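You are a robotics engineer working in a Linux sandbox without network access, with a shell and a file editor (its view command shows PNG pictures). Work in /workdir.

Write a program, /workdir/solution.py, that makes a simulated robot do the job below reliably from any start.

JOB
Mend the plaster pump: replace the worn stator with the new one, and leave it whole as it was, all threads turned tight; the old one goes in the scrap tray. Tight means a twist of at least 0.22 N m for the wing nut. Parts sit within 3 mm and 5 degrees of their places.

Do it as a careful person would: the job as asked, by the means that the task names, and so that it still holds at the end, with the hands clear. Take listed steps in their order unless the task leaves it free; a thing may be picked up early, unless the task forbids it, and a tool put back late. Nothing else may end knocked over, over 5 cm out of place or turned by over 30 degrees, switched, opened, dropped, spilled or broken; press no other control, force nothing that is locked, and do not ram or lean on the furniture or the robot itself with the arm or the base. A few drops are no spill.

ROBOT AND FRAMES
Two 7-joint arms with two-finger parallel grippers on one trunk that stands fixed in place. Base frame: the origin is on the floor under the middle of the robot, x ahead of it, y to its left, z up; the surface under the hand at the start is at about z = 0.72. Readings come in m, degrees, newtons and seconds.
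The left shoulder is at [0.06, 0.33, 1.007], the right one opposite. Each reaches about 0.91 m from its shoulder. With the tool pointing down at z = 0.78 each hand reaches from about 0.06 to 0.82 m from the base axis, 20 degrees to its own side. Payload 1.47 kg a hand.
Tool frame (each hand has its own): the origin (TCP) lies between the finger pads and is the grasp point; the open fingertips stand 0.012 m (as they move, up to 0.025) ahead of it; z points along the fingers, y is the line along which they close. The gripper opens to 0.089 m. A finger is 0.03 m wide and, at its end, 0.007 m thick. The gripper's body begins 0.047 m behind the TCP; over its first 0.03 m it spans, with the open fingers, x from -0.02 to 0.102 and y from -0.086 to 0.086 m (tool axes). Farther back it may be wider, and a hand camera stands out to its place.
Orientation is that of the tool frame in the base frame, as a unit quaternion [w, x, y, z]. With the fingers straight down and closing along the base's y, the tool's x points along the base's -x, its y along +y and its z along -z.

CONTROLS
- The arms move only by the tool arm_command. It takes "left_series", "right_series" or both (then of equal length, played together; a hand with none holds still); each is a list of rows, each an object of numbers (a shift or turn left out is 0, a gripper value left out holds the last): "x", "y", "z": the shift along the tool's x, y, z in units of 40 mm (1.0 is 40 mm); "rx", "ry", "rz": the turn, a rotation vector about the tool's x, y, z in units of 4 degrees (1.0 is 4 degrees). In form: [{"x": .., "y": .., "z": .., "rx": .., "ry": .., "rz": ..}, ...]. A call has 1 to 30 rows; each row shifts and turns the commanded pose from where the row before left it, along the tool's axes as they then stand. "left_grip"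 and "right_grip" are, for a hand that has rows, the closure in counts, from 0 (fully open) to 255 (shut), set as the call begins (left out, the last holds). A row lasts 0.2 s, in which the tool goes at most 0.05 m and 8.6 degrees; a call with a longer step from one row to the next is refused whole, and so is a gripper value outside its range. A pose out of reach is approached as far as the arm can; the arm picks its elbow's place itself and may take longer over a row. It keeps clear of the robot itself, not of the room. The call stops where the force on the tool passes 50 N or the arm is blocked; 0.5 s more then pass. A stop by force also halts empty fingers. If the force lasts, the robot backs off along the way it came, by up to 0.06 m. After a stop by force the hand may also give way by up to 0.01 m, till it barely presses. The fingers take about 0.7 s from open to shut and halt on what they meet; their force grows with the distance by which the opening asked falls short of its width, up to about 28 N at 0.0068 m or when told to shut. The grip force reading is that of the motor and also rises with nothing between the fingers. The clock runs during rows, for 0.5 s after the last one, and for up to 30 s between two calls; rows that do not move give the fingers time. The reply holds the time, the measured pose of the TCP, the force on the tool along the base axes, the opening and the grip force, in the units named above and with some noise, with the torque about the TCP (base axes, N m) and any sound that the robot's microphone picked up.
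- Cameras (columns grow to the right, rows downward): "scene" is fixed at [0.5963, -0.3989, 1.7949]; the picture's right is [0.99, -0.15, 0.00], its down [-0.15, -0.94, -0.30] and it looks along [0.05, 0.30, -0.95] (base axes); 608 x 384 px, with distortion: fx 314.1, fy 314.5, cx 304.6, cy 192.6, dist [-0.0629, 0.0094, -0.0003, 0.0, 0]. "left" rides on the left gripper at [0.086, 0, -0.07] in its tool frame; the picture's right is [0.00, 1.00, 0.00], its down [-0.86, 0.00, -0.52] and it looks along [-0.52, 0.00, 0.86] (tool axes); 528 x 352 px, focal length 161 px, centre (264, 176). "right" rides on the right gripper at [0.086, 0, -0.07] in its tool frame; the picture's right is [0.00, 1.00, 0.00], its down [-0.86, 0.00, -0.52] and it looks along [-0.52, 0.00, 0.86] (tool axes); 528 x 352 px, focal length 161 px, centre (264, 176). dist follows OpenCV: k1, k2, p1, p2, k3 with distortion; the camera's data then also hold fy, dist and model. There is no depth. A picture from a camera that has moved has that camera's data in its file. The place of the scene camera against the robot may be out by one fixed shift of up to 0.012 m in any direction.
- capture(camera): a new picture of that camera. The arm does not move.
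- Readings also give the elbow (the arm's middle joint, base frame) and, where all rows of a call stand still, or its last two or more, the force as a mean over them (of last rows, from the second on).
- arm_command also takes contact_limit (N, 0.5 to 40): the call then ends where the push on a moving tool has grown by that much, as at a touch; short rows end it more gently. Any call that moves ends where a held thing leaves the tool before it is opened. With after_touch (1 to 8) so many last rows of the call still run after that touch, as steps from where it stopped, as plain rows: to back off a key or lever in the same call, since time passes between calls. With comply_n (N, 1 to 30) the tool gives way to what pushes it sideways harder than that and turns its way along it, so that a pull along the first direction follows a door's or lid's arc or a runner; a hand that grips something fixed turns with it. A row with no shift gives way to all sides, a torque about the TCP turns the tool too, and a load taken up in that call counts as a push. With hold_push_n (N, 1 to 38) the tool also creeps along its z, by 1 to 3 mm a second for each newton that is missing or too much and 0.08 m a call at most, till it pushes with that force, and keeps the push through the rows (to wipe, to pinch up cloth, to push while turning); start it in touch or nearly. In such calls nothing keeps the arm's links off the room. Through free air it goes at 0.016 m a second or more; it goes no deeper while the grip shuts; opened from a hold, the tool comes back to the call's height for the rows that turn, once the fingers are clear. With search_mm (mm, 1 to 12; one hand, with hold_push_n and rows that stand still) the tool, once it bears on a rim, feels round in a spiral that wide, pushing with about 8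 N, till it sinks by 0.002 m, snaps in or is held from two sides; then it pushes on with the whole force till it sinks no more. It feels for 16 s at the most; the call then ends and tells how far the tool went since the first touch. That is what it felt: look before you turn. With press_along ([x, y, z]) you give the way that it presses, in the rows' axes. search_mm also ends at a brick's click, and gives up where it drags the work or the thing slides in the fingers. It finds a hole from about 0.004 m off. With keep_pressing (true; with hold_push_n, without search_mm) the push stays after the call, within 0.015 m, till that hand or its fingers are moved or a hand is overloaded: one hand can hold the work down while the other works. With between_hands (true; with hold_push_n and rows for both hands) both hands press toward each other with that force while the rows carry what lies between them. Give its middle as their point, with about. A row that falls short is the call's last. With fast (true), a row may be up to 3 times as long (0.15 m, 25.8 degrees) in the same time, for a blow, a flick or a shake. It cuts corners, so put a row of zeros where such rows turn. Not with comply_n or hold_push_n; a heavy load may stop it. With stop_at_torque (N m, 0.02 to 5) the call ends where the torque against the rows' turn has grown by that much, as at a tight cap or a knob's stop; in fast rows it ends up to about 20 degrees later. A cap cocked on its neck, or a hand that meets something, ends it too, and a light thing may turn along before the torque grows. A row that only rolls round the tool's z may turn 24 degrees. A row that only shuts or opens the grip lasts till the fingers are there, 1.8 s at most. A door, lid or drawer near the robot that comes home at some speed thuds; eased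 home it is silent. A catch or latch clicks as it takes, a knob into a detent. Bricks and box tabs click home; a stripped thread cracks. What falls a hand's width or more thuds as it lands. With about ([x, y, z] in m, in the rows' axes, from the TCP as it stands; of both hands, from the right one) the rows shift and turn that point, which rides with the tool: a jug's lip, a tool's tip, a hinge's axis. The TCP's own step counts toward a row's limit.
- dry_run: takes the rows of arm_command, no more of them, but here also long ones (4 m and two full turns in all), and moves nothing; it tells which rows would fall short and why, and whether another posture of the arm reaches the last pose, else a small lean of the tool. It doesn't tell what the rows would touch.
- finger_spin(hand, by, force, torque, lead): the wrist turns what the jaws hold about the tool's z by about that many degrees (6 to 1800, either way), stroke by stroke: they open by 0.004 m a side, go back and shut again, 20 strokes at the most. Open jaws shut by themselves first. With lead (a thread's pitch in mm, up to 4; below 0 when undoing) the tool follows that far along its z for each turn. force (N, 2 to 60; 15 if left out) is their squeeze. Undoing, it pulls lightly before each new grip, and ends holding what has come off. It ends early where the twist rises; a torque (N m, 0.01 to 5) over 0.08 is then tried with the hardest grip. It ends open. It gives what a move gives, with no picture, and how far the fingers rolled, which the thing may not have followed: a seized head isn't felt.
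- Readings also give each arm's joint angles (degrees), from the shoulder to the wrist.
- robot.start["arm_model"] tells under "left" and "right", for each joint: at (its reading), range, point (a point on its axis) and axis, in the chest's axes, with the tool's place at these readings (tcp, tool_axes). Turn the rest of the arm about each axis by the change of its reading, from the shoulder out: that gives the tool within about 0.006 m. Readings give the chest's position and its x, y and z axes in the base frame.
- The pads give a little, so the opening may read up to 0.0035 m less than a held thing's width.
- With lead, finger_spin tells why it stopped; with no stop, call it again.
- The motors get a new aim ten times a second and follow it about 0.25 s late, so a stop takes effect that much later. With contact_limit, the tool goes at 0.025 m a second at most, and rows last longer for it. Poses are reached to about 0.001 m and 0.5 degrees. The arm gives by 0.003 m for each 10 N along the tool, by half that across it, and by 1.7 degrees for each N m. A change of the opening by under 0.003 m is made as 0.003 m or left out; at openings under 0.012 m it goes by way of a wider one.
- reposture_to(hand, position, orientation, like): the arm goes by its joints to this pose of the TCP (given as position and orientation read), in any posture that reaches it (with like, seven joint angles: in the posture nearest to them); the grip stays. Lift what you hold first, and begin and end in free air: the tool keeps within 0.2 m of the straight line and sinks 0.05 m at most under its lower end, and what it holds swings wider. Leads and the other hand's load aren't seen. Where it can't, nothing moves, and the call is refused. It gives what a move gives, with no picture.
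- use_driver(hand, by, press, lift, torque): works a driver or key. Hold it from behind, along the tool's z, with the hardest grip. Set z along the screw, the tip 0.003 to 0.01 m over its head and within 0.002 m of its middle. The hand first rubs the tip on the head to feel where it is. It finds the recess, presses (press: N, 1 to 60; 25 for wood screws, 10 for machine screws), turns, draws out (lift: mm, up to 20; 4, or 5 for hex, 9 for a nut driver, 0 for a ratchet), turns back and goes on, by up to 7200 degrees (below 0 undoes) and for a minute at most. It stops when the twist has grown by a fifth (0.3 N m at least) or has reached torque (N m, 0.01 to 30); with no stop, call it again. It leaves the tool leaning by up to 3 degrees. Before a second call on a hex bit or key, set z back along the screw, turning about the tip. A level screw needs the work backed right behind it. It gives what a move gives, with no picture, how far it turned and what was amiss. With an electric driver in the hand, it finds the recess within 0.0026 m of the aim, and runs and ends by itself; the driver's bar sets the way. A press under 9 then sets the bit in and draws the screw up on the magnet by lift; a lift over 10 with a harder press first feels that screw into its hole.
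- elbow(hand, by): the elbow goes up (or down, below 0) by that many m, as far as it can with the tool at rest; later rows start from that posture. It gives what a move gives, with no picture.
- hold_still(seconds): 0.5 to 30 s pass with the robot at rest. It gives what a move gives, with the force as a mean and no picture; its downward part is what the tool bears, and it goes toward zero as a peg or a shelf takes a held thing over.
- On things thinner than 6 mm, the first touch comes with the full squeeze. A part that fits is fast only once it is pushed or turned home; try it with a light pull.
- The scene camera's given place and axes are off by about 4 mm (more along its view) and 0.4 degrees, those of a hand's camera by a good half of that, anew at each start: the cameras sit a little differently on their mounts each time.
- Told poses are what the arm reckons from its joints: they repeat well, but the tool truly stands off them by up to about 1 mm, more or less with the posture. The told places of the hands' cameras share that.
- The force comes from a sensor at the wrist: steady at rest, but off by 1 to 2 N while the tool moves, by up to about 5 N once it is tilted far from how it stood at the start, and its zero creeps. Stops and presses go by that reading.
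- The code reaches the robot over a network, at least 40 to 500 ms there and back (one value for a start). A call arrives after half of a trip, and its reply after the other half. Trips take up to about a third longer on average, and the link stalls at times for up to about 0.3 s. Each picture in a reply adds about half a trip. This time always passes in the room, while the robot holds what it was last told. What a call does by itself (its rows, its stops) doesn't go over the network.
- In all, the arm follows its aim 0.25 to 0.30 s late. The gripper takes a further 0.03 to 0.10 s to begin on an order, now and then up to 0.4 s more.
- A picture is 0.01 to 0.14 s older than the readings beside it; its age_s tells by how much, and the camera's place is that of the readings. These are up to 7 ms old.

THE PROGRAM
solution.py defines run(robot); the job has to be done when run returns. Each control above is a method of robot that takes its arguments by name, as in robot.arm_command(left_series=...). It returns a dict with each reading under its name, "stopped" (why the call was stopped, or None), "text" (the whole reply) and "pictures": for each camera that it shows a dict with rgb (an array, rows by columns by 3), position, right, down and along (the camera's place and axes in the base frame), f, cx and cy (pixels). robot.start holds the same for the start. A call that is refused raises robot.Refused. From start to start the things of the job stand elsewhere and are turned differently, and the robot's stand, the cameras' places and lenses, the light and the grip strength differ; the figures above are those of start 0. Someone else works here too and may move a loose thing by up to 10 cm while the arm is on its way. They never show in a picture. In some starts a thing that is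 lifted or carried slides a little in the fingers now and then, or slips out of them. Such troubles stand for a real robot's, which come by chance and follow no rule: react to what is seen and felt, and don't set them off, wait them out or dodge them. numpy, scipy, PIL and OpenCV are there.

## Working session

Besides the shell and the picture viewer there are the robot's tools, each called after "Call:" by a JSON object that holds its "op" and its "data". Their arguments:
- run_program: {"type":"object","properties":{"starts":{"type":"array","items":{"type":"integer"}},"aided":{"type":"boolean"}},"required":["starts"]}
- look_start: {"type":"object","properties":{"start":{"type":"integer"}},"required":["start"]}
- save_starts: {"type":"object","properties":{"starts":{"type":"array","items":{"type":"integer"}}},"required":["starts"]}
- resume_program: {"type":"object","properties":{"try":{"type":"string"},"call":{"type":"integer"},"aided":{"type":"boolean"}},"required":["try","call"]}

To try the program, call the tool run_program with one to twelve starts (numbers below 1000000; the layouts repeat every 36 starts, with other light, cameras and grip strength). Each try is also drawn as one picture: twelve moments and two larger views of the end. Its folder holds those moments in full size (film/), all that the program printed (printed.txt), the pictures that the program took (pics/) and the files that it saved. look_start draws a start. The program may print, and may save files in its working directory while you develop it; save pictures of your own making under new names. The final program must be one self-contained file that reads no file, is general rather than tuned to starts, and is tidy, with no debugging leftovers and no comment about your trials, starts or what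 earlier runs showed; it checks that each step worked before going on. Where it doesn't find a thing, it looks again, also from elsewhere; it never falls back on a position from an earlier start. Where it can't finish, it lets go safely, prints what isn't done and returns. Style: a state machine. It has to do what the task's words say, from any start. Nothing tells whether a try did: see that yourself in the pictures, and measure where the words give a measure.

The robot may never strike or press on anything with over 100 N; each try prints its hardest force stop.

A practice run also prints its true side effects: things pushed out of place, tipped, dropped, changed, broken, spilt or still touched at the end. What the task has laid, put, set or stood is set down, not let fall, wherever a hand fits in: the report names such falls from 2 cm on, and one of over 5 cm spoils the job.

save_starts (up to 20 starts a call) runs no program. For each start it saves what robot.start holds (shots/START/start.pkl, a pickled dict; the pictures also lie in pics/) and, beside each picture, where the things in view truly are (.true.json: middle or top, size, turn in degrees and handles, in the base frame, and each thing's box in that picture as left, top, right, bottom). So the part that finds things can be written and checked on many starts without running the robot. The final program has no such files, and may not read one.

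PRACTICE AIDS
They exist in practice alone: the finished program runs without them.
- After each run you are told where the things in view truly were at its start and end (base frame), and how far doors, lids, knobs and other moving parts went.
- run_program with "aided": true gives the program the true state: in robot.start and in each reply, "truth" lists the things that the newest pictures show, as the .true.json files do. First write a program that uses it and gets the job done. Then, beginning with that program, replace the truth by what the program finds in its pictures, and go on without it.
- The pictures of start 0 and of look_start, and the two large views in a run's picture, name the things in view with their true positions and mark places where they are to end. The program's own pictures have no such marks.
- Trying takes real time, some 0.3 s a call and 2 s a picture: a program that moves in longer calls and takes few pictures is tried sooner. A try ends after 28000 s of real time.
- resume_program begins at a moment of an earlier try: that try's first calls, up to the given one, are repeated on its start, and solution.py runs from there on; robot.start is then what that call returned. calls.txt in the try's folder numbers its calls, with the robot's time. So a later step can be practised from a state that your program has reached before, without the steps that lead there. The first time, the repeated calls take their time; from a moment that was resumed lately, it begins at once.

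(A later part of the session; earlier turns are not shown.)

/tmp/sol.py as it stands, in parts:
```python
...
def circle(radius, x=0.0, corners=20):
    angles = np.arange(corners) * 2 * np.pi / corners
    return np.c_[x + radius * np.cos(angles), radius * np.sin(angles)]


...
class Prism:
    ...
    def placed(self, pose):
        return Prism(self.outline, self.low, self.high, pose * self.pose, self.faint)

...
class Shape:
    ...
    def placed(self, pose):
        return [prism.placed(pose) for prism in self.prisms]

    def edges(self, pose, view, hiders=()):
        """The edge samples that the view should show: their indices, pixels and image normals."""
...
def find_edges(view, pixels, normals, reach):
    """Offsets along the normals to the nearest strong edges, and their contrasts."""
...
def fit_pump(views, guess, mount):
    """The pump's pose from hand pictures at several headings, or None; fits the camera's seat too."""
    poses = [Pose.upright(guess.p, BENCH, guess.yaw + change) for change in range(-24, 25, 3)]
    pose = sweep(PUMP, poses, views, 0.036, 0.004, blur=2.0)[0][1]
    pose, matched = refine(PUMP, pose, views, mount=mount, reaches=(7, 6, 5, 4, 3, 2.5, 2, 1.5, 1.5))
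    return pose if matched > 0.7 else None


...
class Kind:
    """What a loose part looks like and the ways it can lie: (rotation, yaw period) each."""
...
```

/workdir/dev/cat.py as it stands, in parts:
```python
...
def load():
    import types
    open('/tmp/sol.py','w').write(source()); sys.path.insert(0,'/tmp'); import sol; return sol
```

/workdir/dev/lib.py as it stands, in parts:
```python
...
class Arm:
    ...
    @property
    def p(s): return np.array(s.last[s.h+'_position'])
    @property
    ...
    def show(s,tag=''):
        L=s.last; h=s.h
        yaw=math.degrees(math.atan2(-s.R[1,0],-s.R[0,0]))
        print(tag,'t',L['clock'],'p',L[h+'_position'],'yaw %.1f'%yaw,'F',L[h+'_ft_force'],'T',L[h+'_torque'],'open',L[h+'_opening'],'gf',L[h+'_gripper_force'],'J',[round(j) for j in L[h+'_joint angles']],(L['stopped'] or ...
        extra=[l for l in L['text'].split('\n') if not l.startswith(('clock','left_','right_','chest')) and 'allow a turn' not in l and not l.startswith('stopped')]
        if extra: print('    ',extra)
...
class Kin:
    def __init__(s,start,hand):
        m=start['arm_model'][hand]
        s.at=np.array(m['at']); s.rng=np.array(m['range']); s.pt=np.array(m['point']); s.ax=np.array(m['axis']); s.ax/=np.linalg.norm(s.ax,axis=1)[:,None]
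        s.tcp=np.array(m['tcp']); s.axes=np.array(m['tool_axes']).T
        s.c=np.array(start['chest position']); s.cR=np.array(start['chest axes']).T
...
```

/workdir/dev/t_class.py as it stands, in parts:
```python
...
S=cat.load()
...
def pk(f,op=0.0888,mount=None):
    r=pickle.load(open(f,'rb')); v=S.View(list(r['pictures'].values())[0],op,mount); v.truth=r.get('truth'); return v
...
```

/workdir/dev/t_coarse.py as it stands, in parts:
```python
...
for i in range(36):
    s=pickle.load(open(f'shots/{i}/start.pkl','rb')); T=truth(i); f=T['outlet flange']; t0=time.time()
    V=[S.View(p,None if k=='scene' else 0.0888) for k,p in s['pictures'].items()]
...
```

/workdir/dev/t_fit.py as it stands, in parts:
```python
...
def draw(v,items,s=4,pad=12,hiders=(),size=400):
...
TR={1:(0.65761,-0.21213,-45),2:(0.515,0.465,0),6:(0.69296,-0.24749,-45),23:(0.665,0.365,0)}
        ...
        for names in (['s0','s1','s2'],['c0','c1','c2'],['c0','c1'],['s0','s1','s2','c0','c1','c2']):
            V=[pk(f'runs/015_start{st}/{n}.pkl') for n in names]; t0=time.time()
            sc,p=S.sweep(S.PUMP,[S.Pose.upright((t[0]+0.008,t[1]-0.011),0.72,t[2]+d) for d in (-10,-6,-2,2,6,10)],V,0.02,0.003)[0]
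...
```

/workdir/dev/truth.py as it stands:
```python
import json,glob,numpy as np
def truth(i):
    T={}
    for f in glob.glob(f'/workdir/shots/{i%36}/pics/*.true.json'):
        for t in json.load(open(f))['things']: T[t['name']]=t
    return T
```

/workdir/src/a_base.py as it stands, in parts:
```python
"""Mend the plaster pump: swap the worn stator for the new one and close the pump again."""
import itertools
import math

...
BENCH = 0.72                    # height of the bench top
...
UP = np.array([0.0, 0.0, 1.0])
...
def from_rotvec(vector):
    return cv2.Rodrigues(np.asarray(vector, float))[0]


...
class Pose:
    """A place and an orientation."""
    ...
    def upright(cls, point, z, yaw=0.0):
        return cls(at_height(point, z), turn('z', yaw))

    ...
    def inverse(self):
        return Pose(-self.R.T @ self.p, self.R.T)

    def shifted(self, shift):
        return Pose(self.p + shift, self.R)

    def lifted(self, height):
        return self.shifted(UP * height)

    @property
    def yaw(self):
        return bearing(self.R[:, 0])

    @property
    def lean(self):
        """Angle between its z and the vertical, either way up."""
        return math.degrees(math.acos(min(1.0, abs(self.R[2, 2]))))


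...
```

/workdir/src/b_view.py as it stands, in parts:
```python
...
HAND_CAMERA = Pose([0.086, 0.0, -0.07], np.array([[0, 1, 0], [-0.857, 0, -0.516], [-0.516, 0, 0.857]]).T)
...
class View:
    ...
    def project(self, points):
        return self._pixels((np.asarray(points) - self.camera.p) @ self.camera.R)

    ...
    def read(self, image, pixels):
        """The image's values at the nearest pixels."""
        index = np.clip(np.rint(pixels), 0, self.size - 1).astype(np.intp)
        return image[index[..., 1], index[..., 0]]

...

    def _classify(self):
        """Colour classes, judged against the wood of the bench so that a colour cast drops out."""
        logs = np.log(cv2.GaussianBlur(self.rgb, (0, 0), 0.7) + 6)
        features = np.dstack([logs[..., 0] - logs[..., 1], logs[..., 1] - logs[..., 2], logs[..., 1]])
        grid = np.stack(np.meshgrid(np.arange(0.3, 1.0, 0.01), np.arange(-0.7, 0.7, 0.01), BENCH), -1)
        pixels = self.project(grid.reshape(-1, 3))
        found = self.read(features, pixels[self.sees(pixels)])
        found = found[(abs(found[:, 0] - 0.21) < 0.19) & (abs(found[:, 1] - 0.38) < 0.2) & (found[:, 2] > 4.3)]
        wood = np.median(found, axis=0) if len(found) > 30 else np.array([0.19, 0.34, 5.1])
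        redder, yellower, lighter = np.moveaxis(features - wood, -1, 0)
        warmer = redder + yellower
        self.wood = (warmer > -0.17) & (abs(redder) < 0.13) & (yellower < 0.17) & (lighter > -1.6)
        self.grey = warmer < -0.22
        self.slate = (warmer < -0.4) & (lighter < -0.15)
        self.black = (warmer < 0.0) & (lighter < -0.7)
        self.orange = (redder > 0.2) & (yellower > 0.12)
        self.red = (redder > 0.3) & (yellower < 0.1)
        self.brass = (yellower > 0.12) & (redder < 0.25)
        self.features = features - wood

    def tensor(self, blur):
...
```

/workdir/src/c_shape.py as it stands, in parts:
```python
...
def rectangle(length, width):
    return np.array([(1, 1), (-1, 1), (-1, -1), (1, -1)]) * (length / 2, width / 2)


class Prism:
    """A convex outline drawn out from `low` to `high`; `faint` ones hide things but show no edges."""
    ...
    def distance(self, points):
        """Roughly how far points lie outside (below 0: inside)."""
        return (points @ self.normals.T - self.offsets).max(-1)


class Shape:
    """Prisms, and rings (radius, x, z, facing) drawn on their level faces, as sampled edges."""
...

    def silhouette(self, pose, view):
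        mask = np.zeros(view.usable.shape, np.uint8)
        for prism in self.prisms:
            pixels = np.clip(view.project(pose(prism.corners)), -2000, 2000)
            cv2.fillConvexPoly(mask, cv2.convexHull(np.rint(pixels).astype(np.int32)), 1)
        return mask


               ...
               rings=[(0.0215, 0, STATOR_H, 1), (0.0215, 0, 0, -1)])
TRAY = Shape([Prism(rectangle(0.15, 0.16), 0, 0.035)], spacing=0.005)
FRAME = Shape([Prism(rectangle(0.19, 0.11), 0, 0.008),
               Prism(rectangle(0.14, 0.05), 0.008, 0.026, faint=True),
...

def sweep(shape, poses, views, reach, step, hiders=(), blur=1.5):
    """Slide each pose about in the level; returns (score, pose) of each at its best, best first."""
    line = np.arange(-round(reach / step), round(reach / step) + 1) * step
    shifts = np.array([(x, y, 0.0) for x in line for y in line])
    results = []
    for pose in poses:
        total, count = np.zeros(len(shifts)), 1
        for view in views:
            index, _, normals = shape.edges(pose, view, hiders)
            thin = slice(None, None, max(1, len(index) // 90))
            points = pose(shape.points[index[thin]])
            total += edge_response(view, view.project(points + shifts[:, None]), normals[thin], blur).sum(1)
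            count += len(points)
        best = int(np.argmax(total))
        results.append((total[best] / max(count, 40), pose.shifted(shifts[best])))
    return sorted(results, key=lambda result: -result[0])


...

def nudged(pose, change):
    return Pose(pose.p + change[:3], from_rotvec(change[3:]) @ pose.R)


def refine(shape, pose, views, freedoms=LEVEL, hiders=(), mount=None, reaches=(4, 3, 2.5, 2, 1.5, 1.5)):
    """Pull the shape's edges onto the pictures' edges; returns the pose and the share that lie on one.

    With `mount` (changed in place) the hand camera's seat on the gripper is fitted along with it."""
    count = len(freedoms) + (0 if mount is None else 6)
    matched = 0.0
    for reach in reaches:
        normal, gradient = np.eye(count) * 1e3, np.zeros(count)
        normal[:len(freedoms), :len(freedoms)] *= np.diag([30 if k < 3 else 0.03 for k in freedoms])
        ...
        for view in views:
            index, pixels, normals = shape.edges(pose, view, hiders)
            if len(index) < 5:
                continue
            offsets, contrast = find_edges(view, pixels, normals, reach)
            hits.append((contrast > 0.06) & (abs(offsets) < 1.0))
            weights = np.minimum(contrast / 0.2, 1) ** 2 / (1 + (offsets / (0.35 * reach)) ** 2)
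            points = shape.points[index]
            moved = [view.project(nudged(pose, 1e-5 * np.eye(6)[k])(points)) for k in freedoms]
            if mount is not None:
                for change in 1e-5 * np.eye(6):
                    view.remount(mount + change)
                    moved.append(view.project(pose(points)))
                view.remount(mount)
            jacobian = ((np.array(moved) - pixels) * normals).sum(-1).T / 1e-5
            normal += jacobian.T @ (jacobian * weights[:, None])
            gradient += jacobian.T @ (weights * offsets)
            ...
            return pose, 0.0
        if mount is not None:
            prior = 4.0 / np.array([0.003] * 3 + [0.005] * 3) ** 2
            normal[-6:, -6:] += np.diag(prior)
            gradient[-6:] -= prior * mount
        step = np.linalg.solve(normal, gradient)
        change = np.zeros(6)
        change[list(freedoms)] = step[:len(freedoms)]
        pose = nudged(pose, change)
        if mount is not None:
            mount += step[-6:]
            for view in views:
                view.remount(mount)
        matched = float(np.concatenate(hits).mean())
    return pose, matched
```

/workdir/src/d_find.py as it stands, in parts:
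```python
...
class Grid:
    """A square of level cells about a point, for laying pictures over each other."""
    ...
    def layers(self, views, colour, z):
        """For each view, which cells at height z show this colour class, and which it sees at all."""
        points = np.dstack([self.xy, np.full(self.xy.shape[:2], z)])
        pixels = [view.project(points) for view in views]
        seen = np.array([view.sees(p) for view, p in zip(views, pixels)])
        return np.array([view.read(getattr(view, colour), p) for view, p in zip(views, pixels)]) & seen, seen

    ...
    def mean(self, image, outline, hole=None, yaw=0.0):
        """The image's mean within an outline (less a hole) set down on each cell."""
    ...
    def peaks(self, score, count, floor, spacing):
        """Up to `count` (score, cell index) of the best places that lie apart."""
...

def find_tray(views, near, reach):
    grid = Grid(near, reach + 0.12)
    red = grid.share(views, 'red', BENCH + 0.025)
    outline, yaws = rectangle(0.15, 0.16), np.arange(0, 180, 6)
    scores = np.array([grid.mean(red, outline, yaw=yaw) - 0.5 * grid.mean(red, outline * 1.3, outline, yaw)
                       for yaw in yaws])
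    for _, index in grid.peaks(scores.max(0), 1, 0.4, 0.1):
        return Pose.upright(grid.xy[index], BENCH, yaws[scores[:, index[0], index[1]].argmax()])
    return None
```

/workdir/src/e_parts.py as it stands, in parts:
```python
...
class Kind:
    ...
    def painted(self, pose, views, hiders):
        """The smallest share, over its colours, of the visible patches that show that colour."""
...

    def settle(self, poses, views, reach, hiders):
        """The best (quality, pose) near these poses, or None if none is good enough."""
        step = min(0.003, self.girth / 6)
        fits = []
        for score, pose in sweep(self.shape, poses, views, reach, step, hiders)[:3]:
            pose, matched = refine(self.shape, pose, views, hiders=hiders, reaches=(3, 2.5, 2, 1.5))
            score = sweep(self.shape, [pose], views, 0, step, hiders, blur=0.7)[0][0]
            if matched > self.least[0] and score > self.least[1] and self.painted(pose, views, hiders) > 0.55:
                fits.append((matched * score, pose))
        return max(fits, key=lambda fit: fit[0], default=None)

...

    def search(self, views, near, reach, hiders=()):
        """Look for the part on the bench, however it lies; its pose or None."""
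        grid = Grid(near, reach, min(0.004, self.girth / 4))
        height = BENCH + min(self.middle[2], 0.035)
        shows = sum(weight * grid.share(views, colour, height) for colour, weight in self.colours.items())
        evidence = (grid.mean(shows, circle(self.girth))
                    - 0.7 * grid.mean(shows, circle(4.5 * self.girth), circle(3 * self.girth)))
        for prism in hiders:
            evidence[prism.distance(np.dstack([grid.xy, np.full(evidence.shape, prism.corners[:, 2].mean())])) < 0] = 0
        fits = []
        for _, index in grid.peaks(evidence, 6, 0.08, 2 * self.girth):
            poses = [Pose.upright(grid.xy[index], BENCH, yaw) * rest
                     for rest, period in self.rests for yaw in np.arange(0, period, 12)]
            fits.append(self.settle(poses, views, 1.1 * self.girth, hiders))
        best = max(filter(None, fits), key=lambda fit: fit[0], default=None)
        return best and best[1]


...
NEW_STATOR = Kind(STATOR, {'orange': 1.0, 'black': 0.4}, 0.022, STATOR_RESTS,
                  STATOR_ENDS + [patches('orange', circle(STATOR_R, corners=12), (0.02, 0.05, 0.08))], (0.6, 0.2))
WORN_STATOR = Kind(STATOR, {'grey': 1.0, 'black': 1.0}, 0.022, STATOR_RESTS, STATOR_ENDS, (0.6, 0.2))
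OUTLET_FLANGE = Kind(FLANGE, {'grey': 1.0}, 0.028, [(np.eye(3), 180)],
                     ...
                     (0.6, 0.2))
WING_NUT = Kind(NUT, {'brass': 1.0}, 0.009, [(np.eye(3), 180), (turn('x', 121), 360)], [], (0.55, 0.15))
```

View /tmp/a.png

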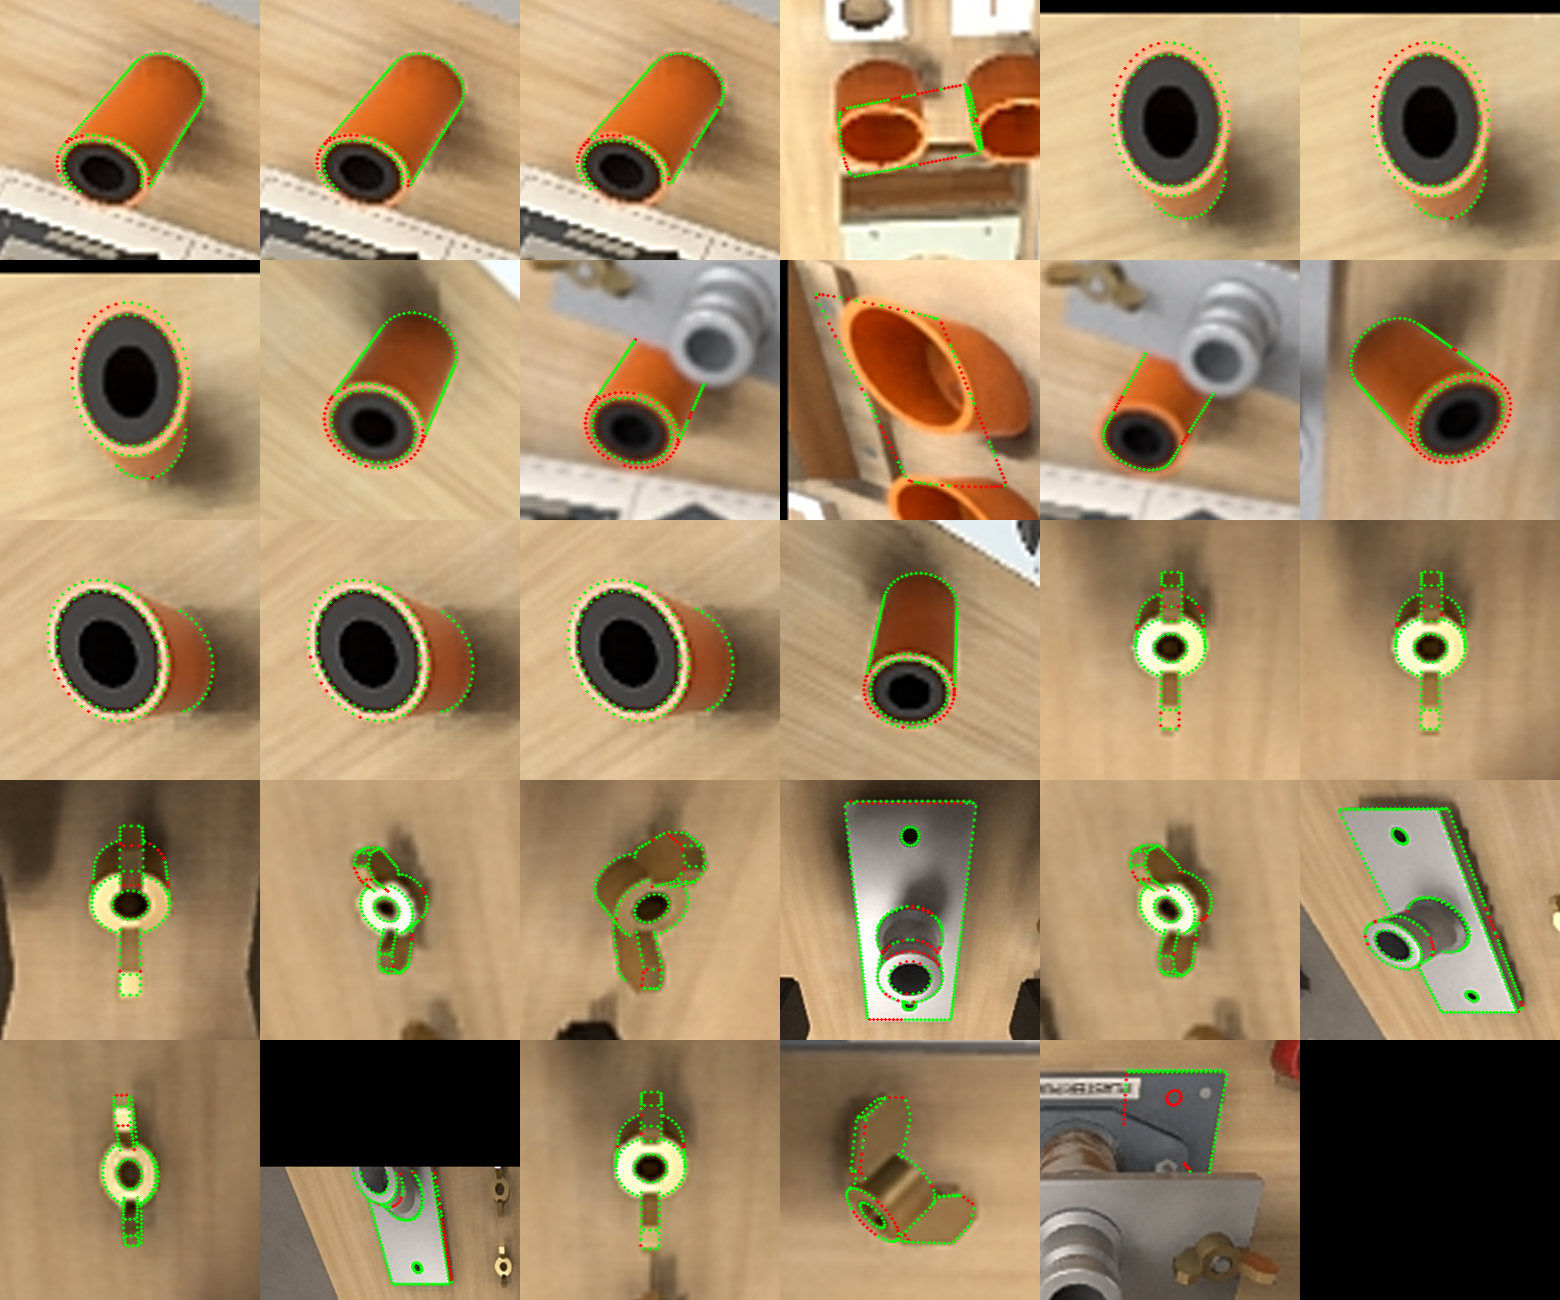

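```bash
cd /workdir; python3 - <<'E'
import pickle,numpy as np
for i in (0,2,7,13,22,35):
    s=pickle.load(open(f'shots/{i}/start.pkl','rb'))
    for h in ('left','right'):
        m=s['arm_model'][h]; print(i,h,np.round(m['point'][0],3),np.round(m['point'][1],3),np.round(m['axis'][0],2),np.round(s[h+'_position'],2),np.round(s[h+'_joint angles']))
import re
s=open('src/b_view.py').read()
s=s.replace("self.black = (warmer < 0.0) & (lighter < -0.7)","self.black = (warmer < -0.1) & (lighter < -0.45) | (warmer < 0.2) & (lighter < -1.5)")
s=s.replace("""    def _classify(self):""","""    def mask(self, prisms, margin=3):
        \"\"\"A copy of the view that is blind where these prisms stand.\"\"\"
        hidden = np.zeros_like(self.usable)
        for prism in prisms:
            pixels = np.clip(self.project(prism.corners), -2000, 2000)
            cv2.fillConvexPoly(hidden, cv2.convexHull(np.rint(pixels).astype(np.int32)), 1)
        view = copy.copy(self)
        view.usable = self.usable & (1 - cv2.dilate(hidden, np.ones((2 * margin + 1,) * 2, np.uint8)))
        return view

    def _classify(self):""").replace("        self.features = features - wood\n","")
open('src/b_view.py','w').write(s)
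s=open('src/a_base.py').read().replace("import itertools\n","import copy\n"); open('src/a_base.py','w').write(s)
s=open('src/c_shape.py').read()
a=s.index("\n    def silhouette"); b=s.index("\n\nWING = ")
s=s[:a]+s[b:]
s=s.replace('''def sweep(shape, poses, views, reach, step, hiders=(), blur=1.5):
    """Slide each pose about in the level; returns (score, pose) of each at its best, best first."""''','''def sweep(shape, poses, views, reach, step, hiders=(), blur=1.5, axes=np.eye(3)):
    """Slide each pose about along the first two axes; returns each one's best (score, pose), best first."""''')
s=s.replace("shifts = np.array([(x, y, 0.0) for x in line for y in line])","shifts = np.array([(x, y, 0.0) for x in line for y in line]) @ axes.T")
s=s.replace('''def nudged(pose, change):
    return Pose(pose.p + change[:3], from_rotvec(change[3:]) @ pose.R)''','''def nudged(pose, change, axes):
    return Pose(pose.p + axes @ change[:3], from_rotvec(axes @ change[3:]) @ pose.R)''')
s=s.replace("mount=None, reaches=(4, 3, 2.5, 2, 1.5, 1.5)):","mount=None, reaches=(3, 2.5, 2, 1.5), axes=np.eye(3)):")
s=s.replace("np.eye(6)[k])(points))","np.eye(6)[k], axes)(points))").replace("pose = nudged(pose, change)","pose = nudged(pose, change, axes)")
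s=s.replace("TRAY = Shape([Prism(rectangle(0.15, 0.16), 0, 0.035)], spacing=0.005)\n","""TRAY = Shape([Prism(rectangle(0.004, 0.16) + (x, 0), 0, 0.035) for x in (-0.073, 0.073)]
             + [Prism(rectangle(0.15, 0.004) + (0, y), 0, 0.035) for y in (-0.078, 0.078)])
""")
open('src/c_shape.py','w').write(s)
s=open('src/d_find.py').read()
a=s.index("def find_tray")
s=s[:a]+'''def find_tray(views, near, reach):
    """The red tray's pose, or None; part of it may be out of sight."""
    grid = Grid(near, reach + 0.12)
    red, seen = grid.layers(views, 'red', BENCH + 0.025)
    votes = ((2.0 * red - seen).sum(0) / (seen.sum(0) + 0.2)).astype(np.float32)
    outline, yaws = rectangle(0.15, 0.16), np.arange(0, 180, 6)
    inside = np.array([grid.mean(votes, outline, yaw=yaw) for yaw in yaws])
    scores = inside - 0.7 * np.array([grid.mean(votes, outline * 1.3, outline, yaw) for yaw in yaws])
    scores[inside < 0.3] = 0
    for _, index in grid.peaks(scores.max(0), 1, 0.5, 0.1):
        return Pose.upright(grid.xy[index], BENCH, yaws[scores[:, index[0], index[1]].argmax()])
    return None


'''
open('src/d_find.py','w').write(s)
s=open('src/e_parts.py').read()
a=s.index("    def settle"); b=s.index("    def search")
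s=s[:a]+'''    def settle(self, poses, views, reach, hiders, axes=np.eye(3)):
        """The best (quality, pose) near these poses, or None if none is good enough."""
        step = min(0.003, self.girth / 6)
        fits = []
        for _, pose in sweep(self.shape, poses, views, reach, step, hiders, axes=axes)[:3]:
            pose, matched = refine(self.shape, pose, views, hiders=hiders, axes=axes)
            score = sweep(self.shape, [pose], views, 0, step, hiders, blur=0.7)[0][0]
            if matched > 0.6 and score > self.least and self.painted(pose, views, hiders) > 0.7:
                fits.append((matched * score, pose))
        return max(fits, key=lambda fit: fit[0], default=None)

    def confirm(self, views, expected, hiders=()):
        """The part's exact pose if it lies about as expected, else None."""
        poses = [expected.turned(expected(self.middle), UP, yaw) for yaw in (0, -8, 8)]
        fit = self.settle(poses, views, 0.012, hiders)
        return fit and fit[1]

    def held(self, view, tool, expected):
        """The part's pose between the fingers, where it can slide and swing but not much else."""
        axes = tool.R[:, [2, 0, 1]]
        poses = [expected.turned(tool.p, axes[:, 2], swing) for swing in range(-30, 31, 5)]
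        fit = self.settle(poses, [view], 0.018, (), axes)
        return fit and fit[1]

'''+s[b:]
s=s.replace("        best = max(filter(None, fits), key=lambda fit: fit[0], default=None)\n","""        fits = [fit for fit in fits if fit and all(prism.distance(fit[1](self.shape.corners)).min() > -0.003
                                                   for prism in hiders)]
        best = max(fits, key=lambda fit: fit[0], default=None)
""")
s=s.replace("(0.02, 0.05, 0.08))], (0.6, 0.2))","(0.02, 0.05, 0.08))], 0.5)").replace("STATOR_ENDS, (0.6, 0.2))","STATOR_ENDS, 0.4)").replace("                     (0.6, 0.2))","                     0.42)").replace("(0.55, 0.15)","0.22")
open('src/e_parts.py','w').write(s)
s=open('src/a_base.py').read()
s=s.replace('''    @property
    def yaw(self):''','''    def turned(self, point, axis, degrees):
        """Turned about an axis through a point."""
        R = from_rotvec(np.asarray(axis) * math.radians(degrees))
        return Pose(R @ (self.p - point) + point, R @ self.R)

    @property
    def yaw(self):''')
open('src/a_base.py','w').write(s)
E
cat >> dev/t_parts.py <<'E'
ims=[]
for f,op,kind,name in (('011_start0/v1',.062,S.OUTLET_FLANGE,'outlet flange'),('011_start0/v5',.05,S.WORN_STATOR,'worn stator'),('012_start0/v2',.05,S.NEW_STATOR,'new stator'),('008_start0/v1',.0044,S.WING_NUT,'wing nut'),('009_start0/v0',.0044,S.WING_NUT,'wing nut')):
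    v=pk(f'runs/{f}.pkl',op,m); tool=v.told*S.HAND_CAMERA.inverse(); T=min([x for x in v.truth if x['name']==name],key=lambda x:np.linalg.norm(x['centre']-tool.p))
    e=S.Pose.upright(T['centre'],T['foot_top_z'][0],T['yaw']); t0=time.time()
    p=kind.held(v,tool,e.shifted([0.003,-0.003,0.005]) if name!='wing nut' else e)
    if p is None: print(f,'none'); p=e
    print(f,np.round((p(kind.middle)-T['centre'])*1e3,1),p.lean,S.refine(kind.shape,p,[v],reaches=(1.5,))[1],S.sweep(kind.shape,[p],[v],0,1,blur=0.7)[0][0],time.time()-t0); ims.append(draw(v,[(kind.shape,p)]))
cv2.imwrite('/tmp/b.png',grid(ims,3))
E
python3 dev/t_parts.py
```

```text
0 left [0.06 0.33 0.  ] [0.06 0.33 0.  ] [ 0.  0. -1.] [0.32 0.04 1.16] [  42.  -16.    5.  101.    1.   94. -133.]
0 right [ 0.06 -0.33  0.  ] [ 0.06 -0.33  0.  ] [0. 0. 1.] [ 0.37 -0.28  1.13] [  79.  -47.  -39.  115.  -28.  103. -137.]
2 left [0.06 0.33 0.  ] [0.06 0.33 0.  ] [ 0.  0. -1.] [0.42 0.49 1.08] [-29. -16.   5. 116.   1.  80. 155.]
2 right [ 0.06 -0.33  0.  ] [ 0.06 -0.33  0.  ] [0. 0. 1.] [0.39 0.06 1.1 ] [  47.    6.    3.   87.   -0.   86. -130.]
7 left [0.06 0.33 0.  ] [0.06 0.33 0.  ] [ 0.  0. -1.] [0.38 0.09 1.11] [  46.  -15.   -8.  108.   -2.   86. -141.]
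7 right [ 0.06 -0.33  0.  ] [ 0.06 -0.33  0.  ] [0. 0. 1.] [ 0.43 -0.26  1.07] [  85.  -42.  -52.  119.  -32.   90. -138.]
13 left [0.06 0.33 0.  ] [0.06 0.33 0.  ] [ 0.  0. -1.] [0.38 0.08 1.09] [  38.  -13.   -0.  111.    0.   82. -142.]
13 right [ 0.06 -0.33  0.  ] [ 0.06 -0.33  0.  ] [0. 0. 1.] [ 0.37 -0.28  1.13] [  63.  -41.  -33.  118.  -21.   98. -146.]
22 left [0.06 0.33 0.  ] [0.06 0.33 0.  ] [ 0.  0. -1.] [0.38 0.43 1.09] [-46. -31.  22. 124.  11.  86. 152.]
22 right [ 0.06 -0.33  0.  ] [ 0.06 -0.33  0.  ] [0. 0. 1.] [0.39 0.06 1.1 ] [  46.    7.    5.   87.   -1.   86. -130.]
35 left [0.06 0.33 0.  ] [0.06 0.33 0.  ] [ 0.  0. -1.] [0.32 0.04 1.16] [  34.  -15.   11.  100.    3.   95. -135.]
35 right [ 0.06 -0.33  0.  ] [ 0.06 -0.33  0.  ] [0. 0. 1.] [ 0.33 -0.22  1.14] [  67.  -40.  -26.  118.  -17.   99. -136.]
1 new 6 [1.4 1.  0. ] yaw 32.8 lean 0 m 0.93 sc 0.77 paint 0.70 2.9s
1 new 3 none 1.4s
1 new 1 none 0.6s
1 new 1 none 0.6s
2 new 6 [-0.1 -1.7  0. ] yaw 54.0 lean 0 m 0.87 sc 0.73 paint 0.86 2.5s
2 new 3 [-0.2 -1.7  0. ] yaw 56.0 lean 0 m 0.83 sc 0.73 paint 0.88 1.2s
2 new 1 [-0.  -1.7  0. ] yaw 56.9 lean 0 m 0.90 sc 0.64 paint 1.00 0.5s
2 new 1 none 0.5s
6 new 6 [0.1 1.7 0. ] yaw 20.4 lean 0 m 0.82 sc 0.75 paint 0.72 2.6s
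6 new 3 none 1.2s
6 new 1 none 0.6s
6 new 1 none 0.6s
23 new 6 [-0.2 -2.   0. ] yaw -52.3 lean 0 m 0.93 sc 0.73 paint 0.98 2.6s
23 new 3 [-0.  -2.1  0. ] yaw -55.4 lean 0 m 0.89 sc 0.71 paint 1.00 1.2s
23 new 1 [ 0.1 -1.8  0. ] yaw -47.2 lean 0 m 1.00 sc 0.65 paint 1.00 0.6s
23 new 1 [ 0.2 -2.5  0. ] yaw -53.7 lean 0 m 0.85 sc 0.75 paint 0.88 0.6s
010_start0/v0b nut [ 0.8 -2.2  0.5] yaw -0.5 lean 0 m 0.90 sc 0.44 paint 1.00 1.1s
010_start0/v1b nut [ 0.7 -1.5  0.5] yaw -0.3 lean 0 m 0.95 sc 0.45 paint 1.00 1.2s
010_start0/v1a nut [ 0.3 -1.4  0.5] yaw -0.3 lean 0 m 0.89 sc 0.47 paint 1.00 1.4s
010_start0/v2 nut [ 0.5 -2.4  0.5] yaw -0.4 lean 0 m 0.91 sc 0.40 paint 1.00 0.8s
011_start0/v2 nut [ 1.2 -1.2  0.5] yaw -1.0 lean 0 m 0.90 sc 0.54 paint 1.00 1.3s
011_start0/v2 flange [-0.1 -0.9  0. ] yaw -0.0 lean 0 m 0.78 sc 0.67 paint 1.00 0.8s
011_start0/v3 nut [ 0.5 -2.4  0.5] yaw 0.3 lean 0 m 0.93 sc 0.41 paint 1.00 1.0s
011_start0/v3 flange [-0.1 -2.1  0. ] yaw -0.1 lean 0 m 0.95 sc 0.68 paint 1.00 0.8s
012_start0/v1 nut [ 0.1 -1.9  0.5] yaw 1.7 lean 0 m 0.96 sc 0.37 paint 1.00 1.0s
012_start0/v1 flange [-0.1 -1.9  0. ] yaw -0.1 lean 0 m 0.86 sc 0.69 paint 1.00 0.8s
012_start0/v5 nut [ 0.5 -1.6  0.5] yaw -0.5 lean 0 m 0.96 sc 0.48 paint 1.00 1.2s
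012_start0/v5 flange none 0.8s
009_start0/v2 nut [-0.5 -0.6 -0. ] yaw -1.7 lean 59 m 0.81 sc 0.32 paint 1.00 0.7s
003_start0/v1 nut none 0.0s
003_start0/v1 flange none 0.6s
011_start0/v1 [ 0.7 -0.7  1.3] 0.5085247523543718 0.71875 0.454944097983352 0.09363579750061035
011_start0/v5 [-1.2  1.2  3.3] 0.06335236171704327 0.82 0.5931588176002126 0.06545686721801758
012_start0/v2 [  6.   -6.  -10.9] 4.373858805608082 0.5929203539823009 0.5510623669053334 0.06303024291992188
008_start0/v1 none
008_start0/v1 [0.  0.  0.5] 0.0 0.7777777777777778 0.0395675283537216 0.05897974967956543
009_start0/v0 none
009_start0/v0 [0.  0.  0.5] 0.0 0.5714285714285714 0.034950155136848016 0.05537533760070801
```

View /tmp/b.png

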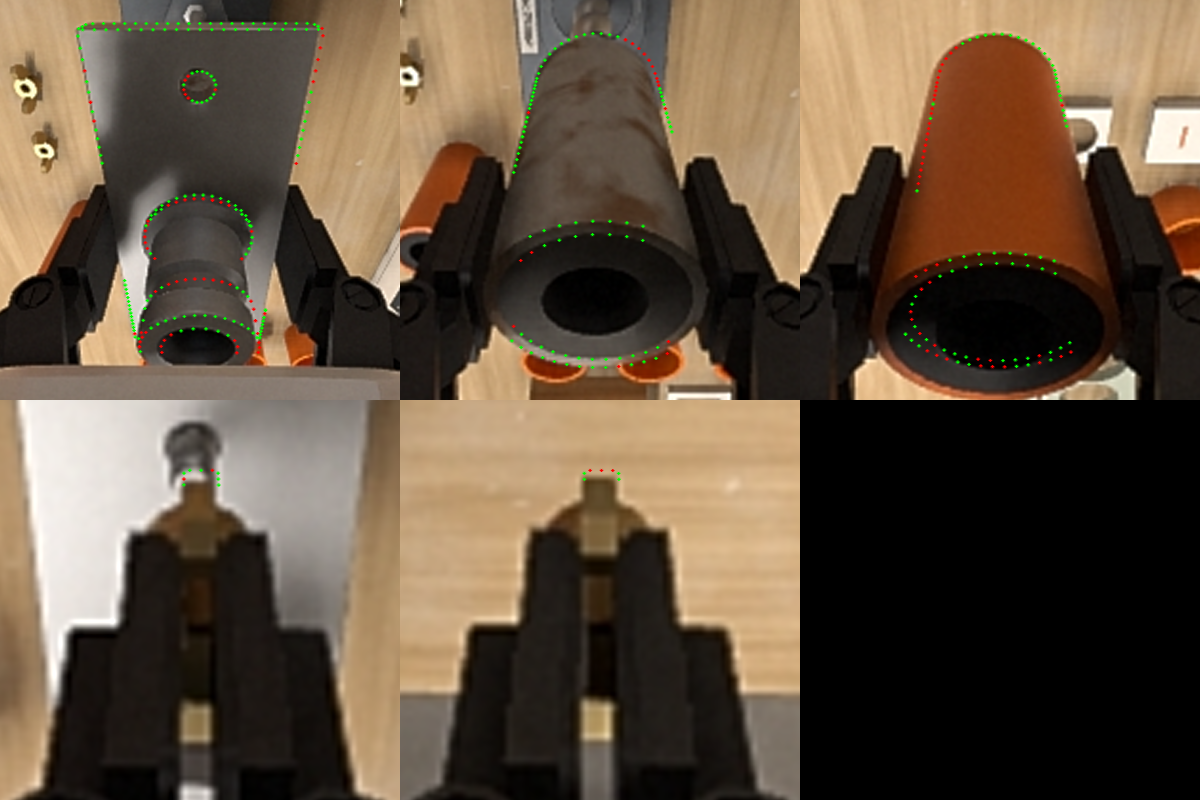

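```bash
cd /workdir; cat > dev/t_st.py <<'E'
from t_fit import *
from truth import truth
D=[]
for st,t in TR.items():
    V=[pk(f'runs/015_start{st}/{n}.pkl') for n in ['s1','s2','s0','c0','c1','c2']]; m=np.zeros(6); P=S.fit_pump(V,S.Pose.upright(t,0.72,t[2]),m)
    D.append([V,S.Pose.upright(truth(st)['new stator']['centre'],0.72),S.PUMP.placed(P)])
m=np.array([-1.1e-3,2.3e-3,-3.8e-3,*np.radians([-0.26,-0.34,-0.09])])
D.append([[pk('runs/003_start0/v%d.pkl'%k,mount=m) for k in (0,1,4)]+[pk('runs/012_start0/v1.pkl',mount=m)],S.Pose.upright((0.683,-0.328),0.72),()])
def mk(d): return S.Shape([S.Prism(S.circle(d[0],corners=24),0,d[3])],rings=[(d[1],0,d[3],1),(d[2],0,d[3],1)])
d=np.array([0.025,0.0215,0.011,0.1])
def cost(d):
    sh=mk(d); c=[]
    for V,p,h in D:
        for v in V:
            i,px,n=sh.edges(p,v,h)
            if len(i): o,ct=S.find_edges(v,px,n,1.5); c.append(np.where(ct>0.06,np.exp(-o*o/0.5),0))
    return np.concatenate(c).mean()
for it in range(4):
    for x in D: x[1],q=S.refine(mk(d),x[1],x[0],hiders=x[2])
    for k in range(4):
        c=[(cost(d+np.eye(4)[k]*e),e) for e in (-0.0008,-0.0003,0,0.0003,0.0008)]; d[k]+=max(c)[1]
    print(np.round(d*1e3,1),max(c)[0])
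for V,p,h in D:
    out=[]
    for c,pts,nr in S.NEW_STATOR.paint[::2]:
        k=S.Kind(S.STATOR,{},0.02,[],[(c,pts,nr)],0); out.append([round(float(k.painted(p,[v],h)),2) for v in V])
    print(out)
E
python3 dev/t_st.py
```

```text
[ 25.   21.8  11.8 100.3] 0.7562860004439932
[ 25.   21.8  11.8 100.3] 0.7581144417841796
[ 25.   21.8  11.8 100.3] 0.7590642486262049
[ 25.   21.8  11.8 100.3] 0.7594663110189283
[[0.33, 0.62, 1.0, 0.8, 1.0, 1.0], [1.0, 1.0, 1.0, 1.0, 1.0, 1.0]]
[[1.0, 0.62, 0.88, 1.0, 1.0, 1.0], [1.0, 1.0, 1.0, 1.0, 1.0, 1.0]]
[[0.12, 0.62, 1.0, 1.0, 0.88, 1.0], [0.83, 1.0, 1.0, 1.0, 1.0, 1.0]]
[[1.0, 0.88, 1.0, 1.0, 1.0, 1.0], [1.0, 1.0, 1.0, 1.0, 1.0, 1.0]]
[[1.0, 1.0, 1.0, 1.0], [1.0, 1.0, 1.0, 1.0]]
```

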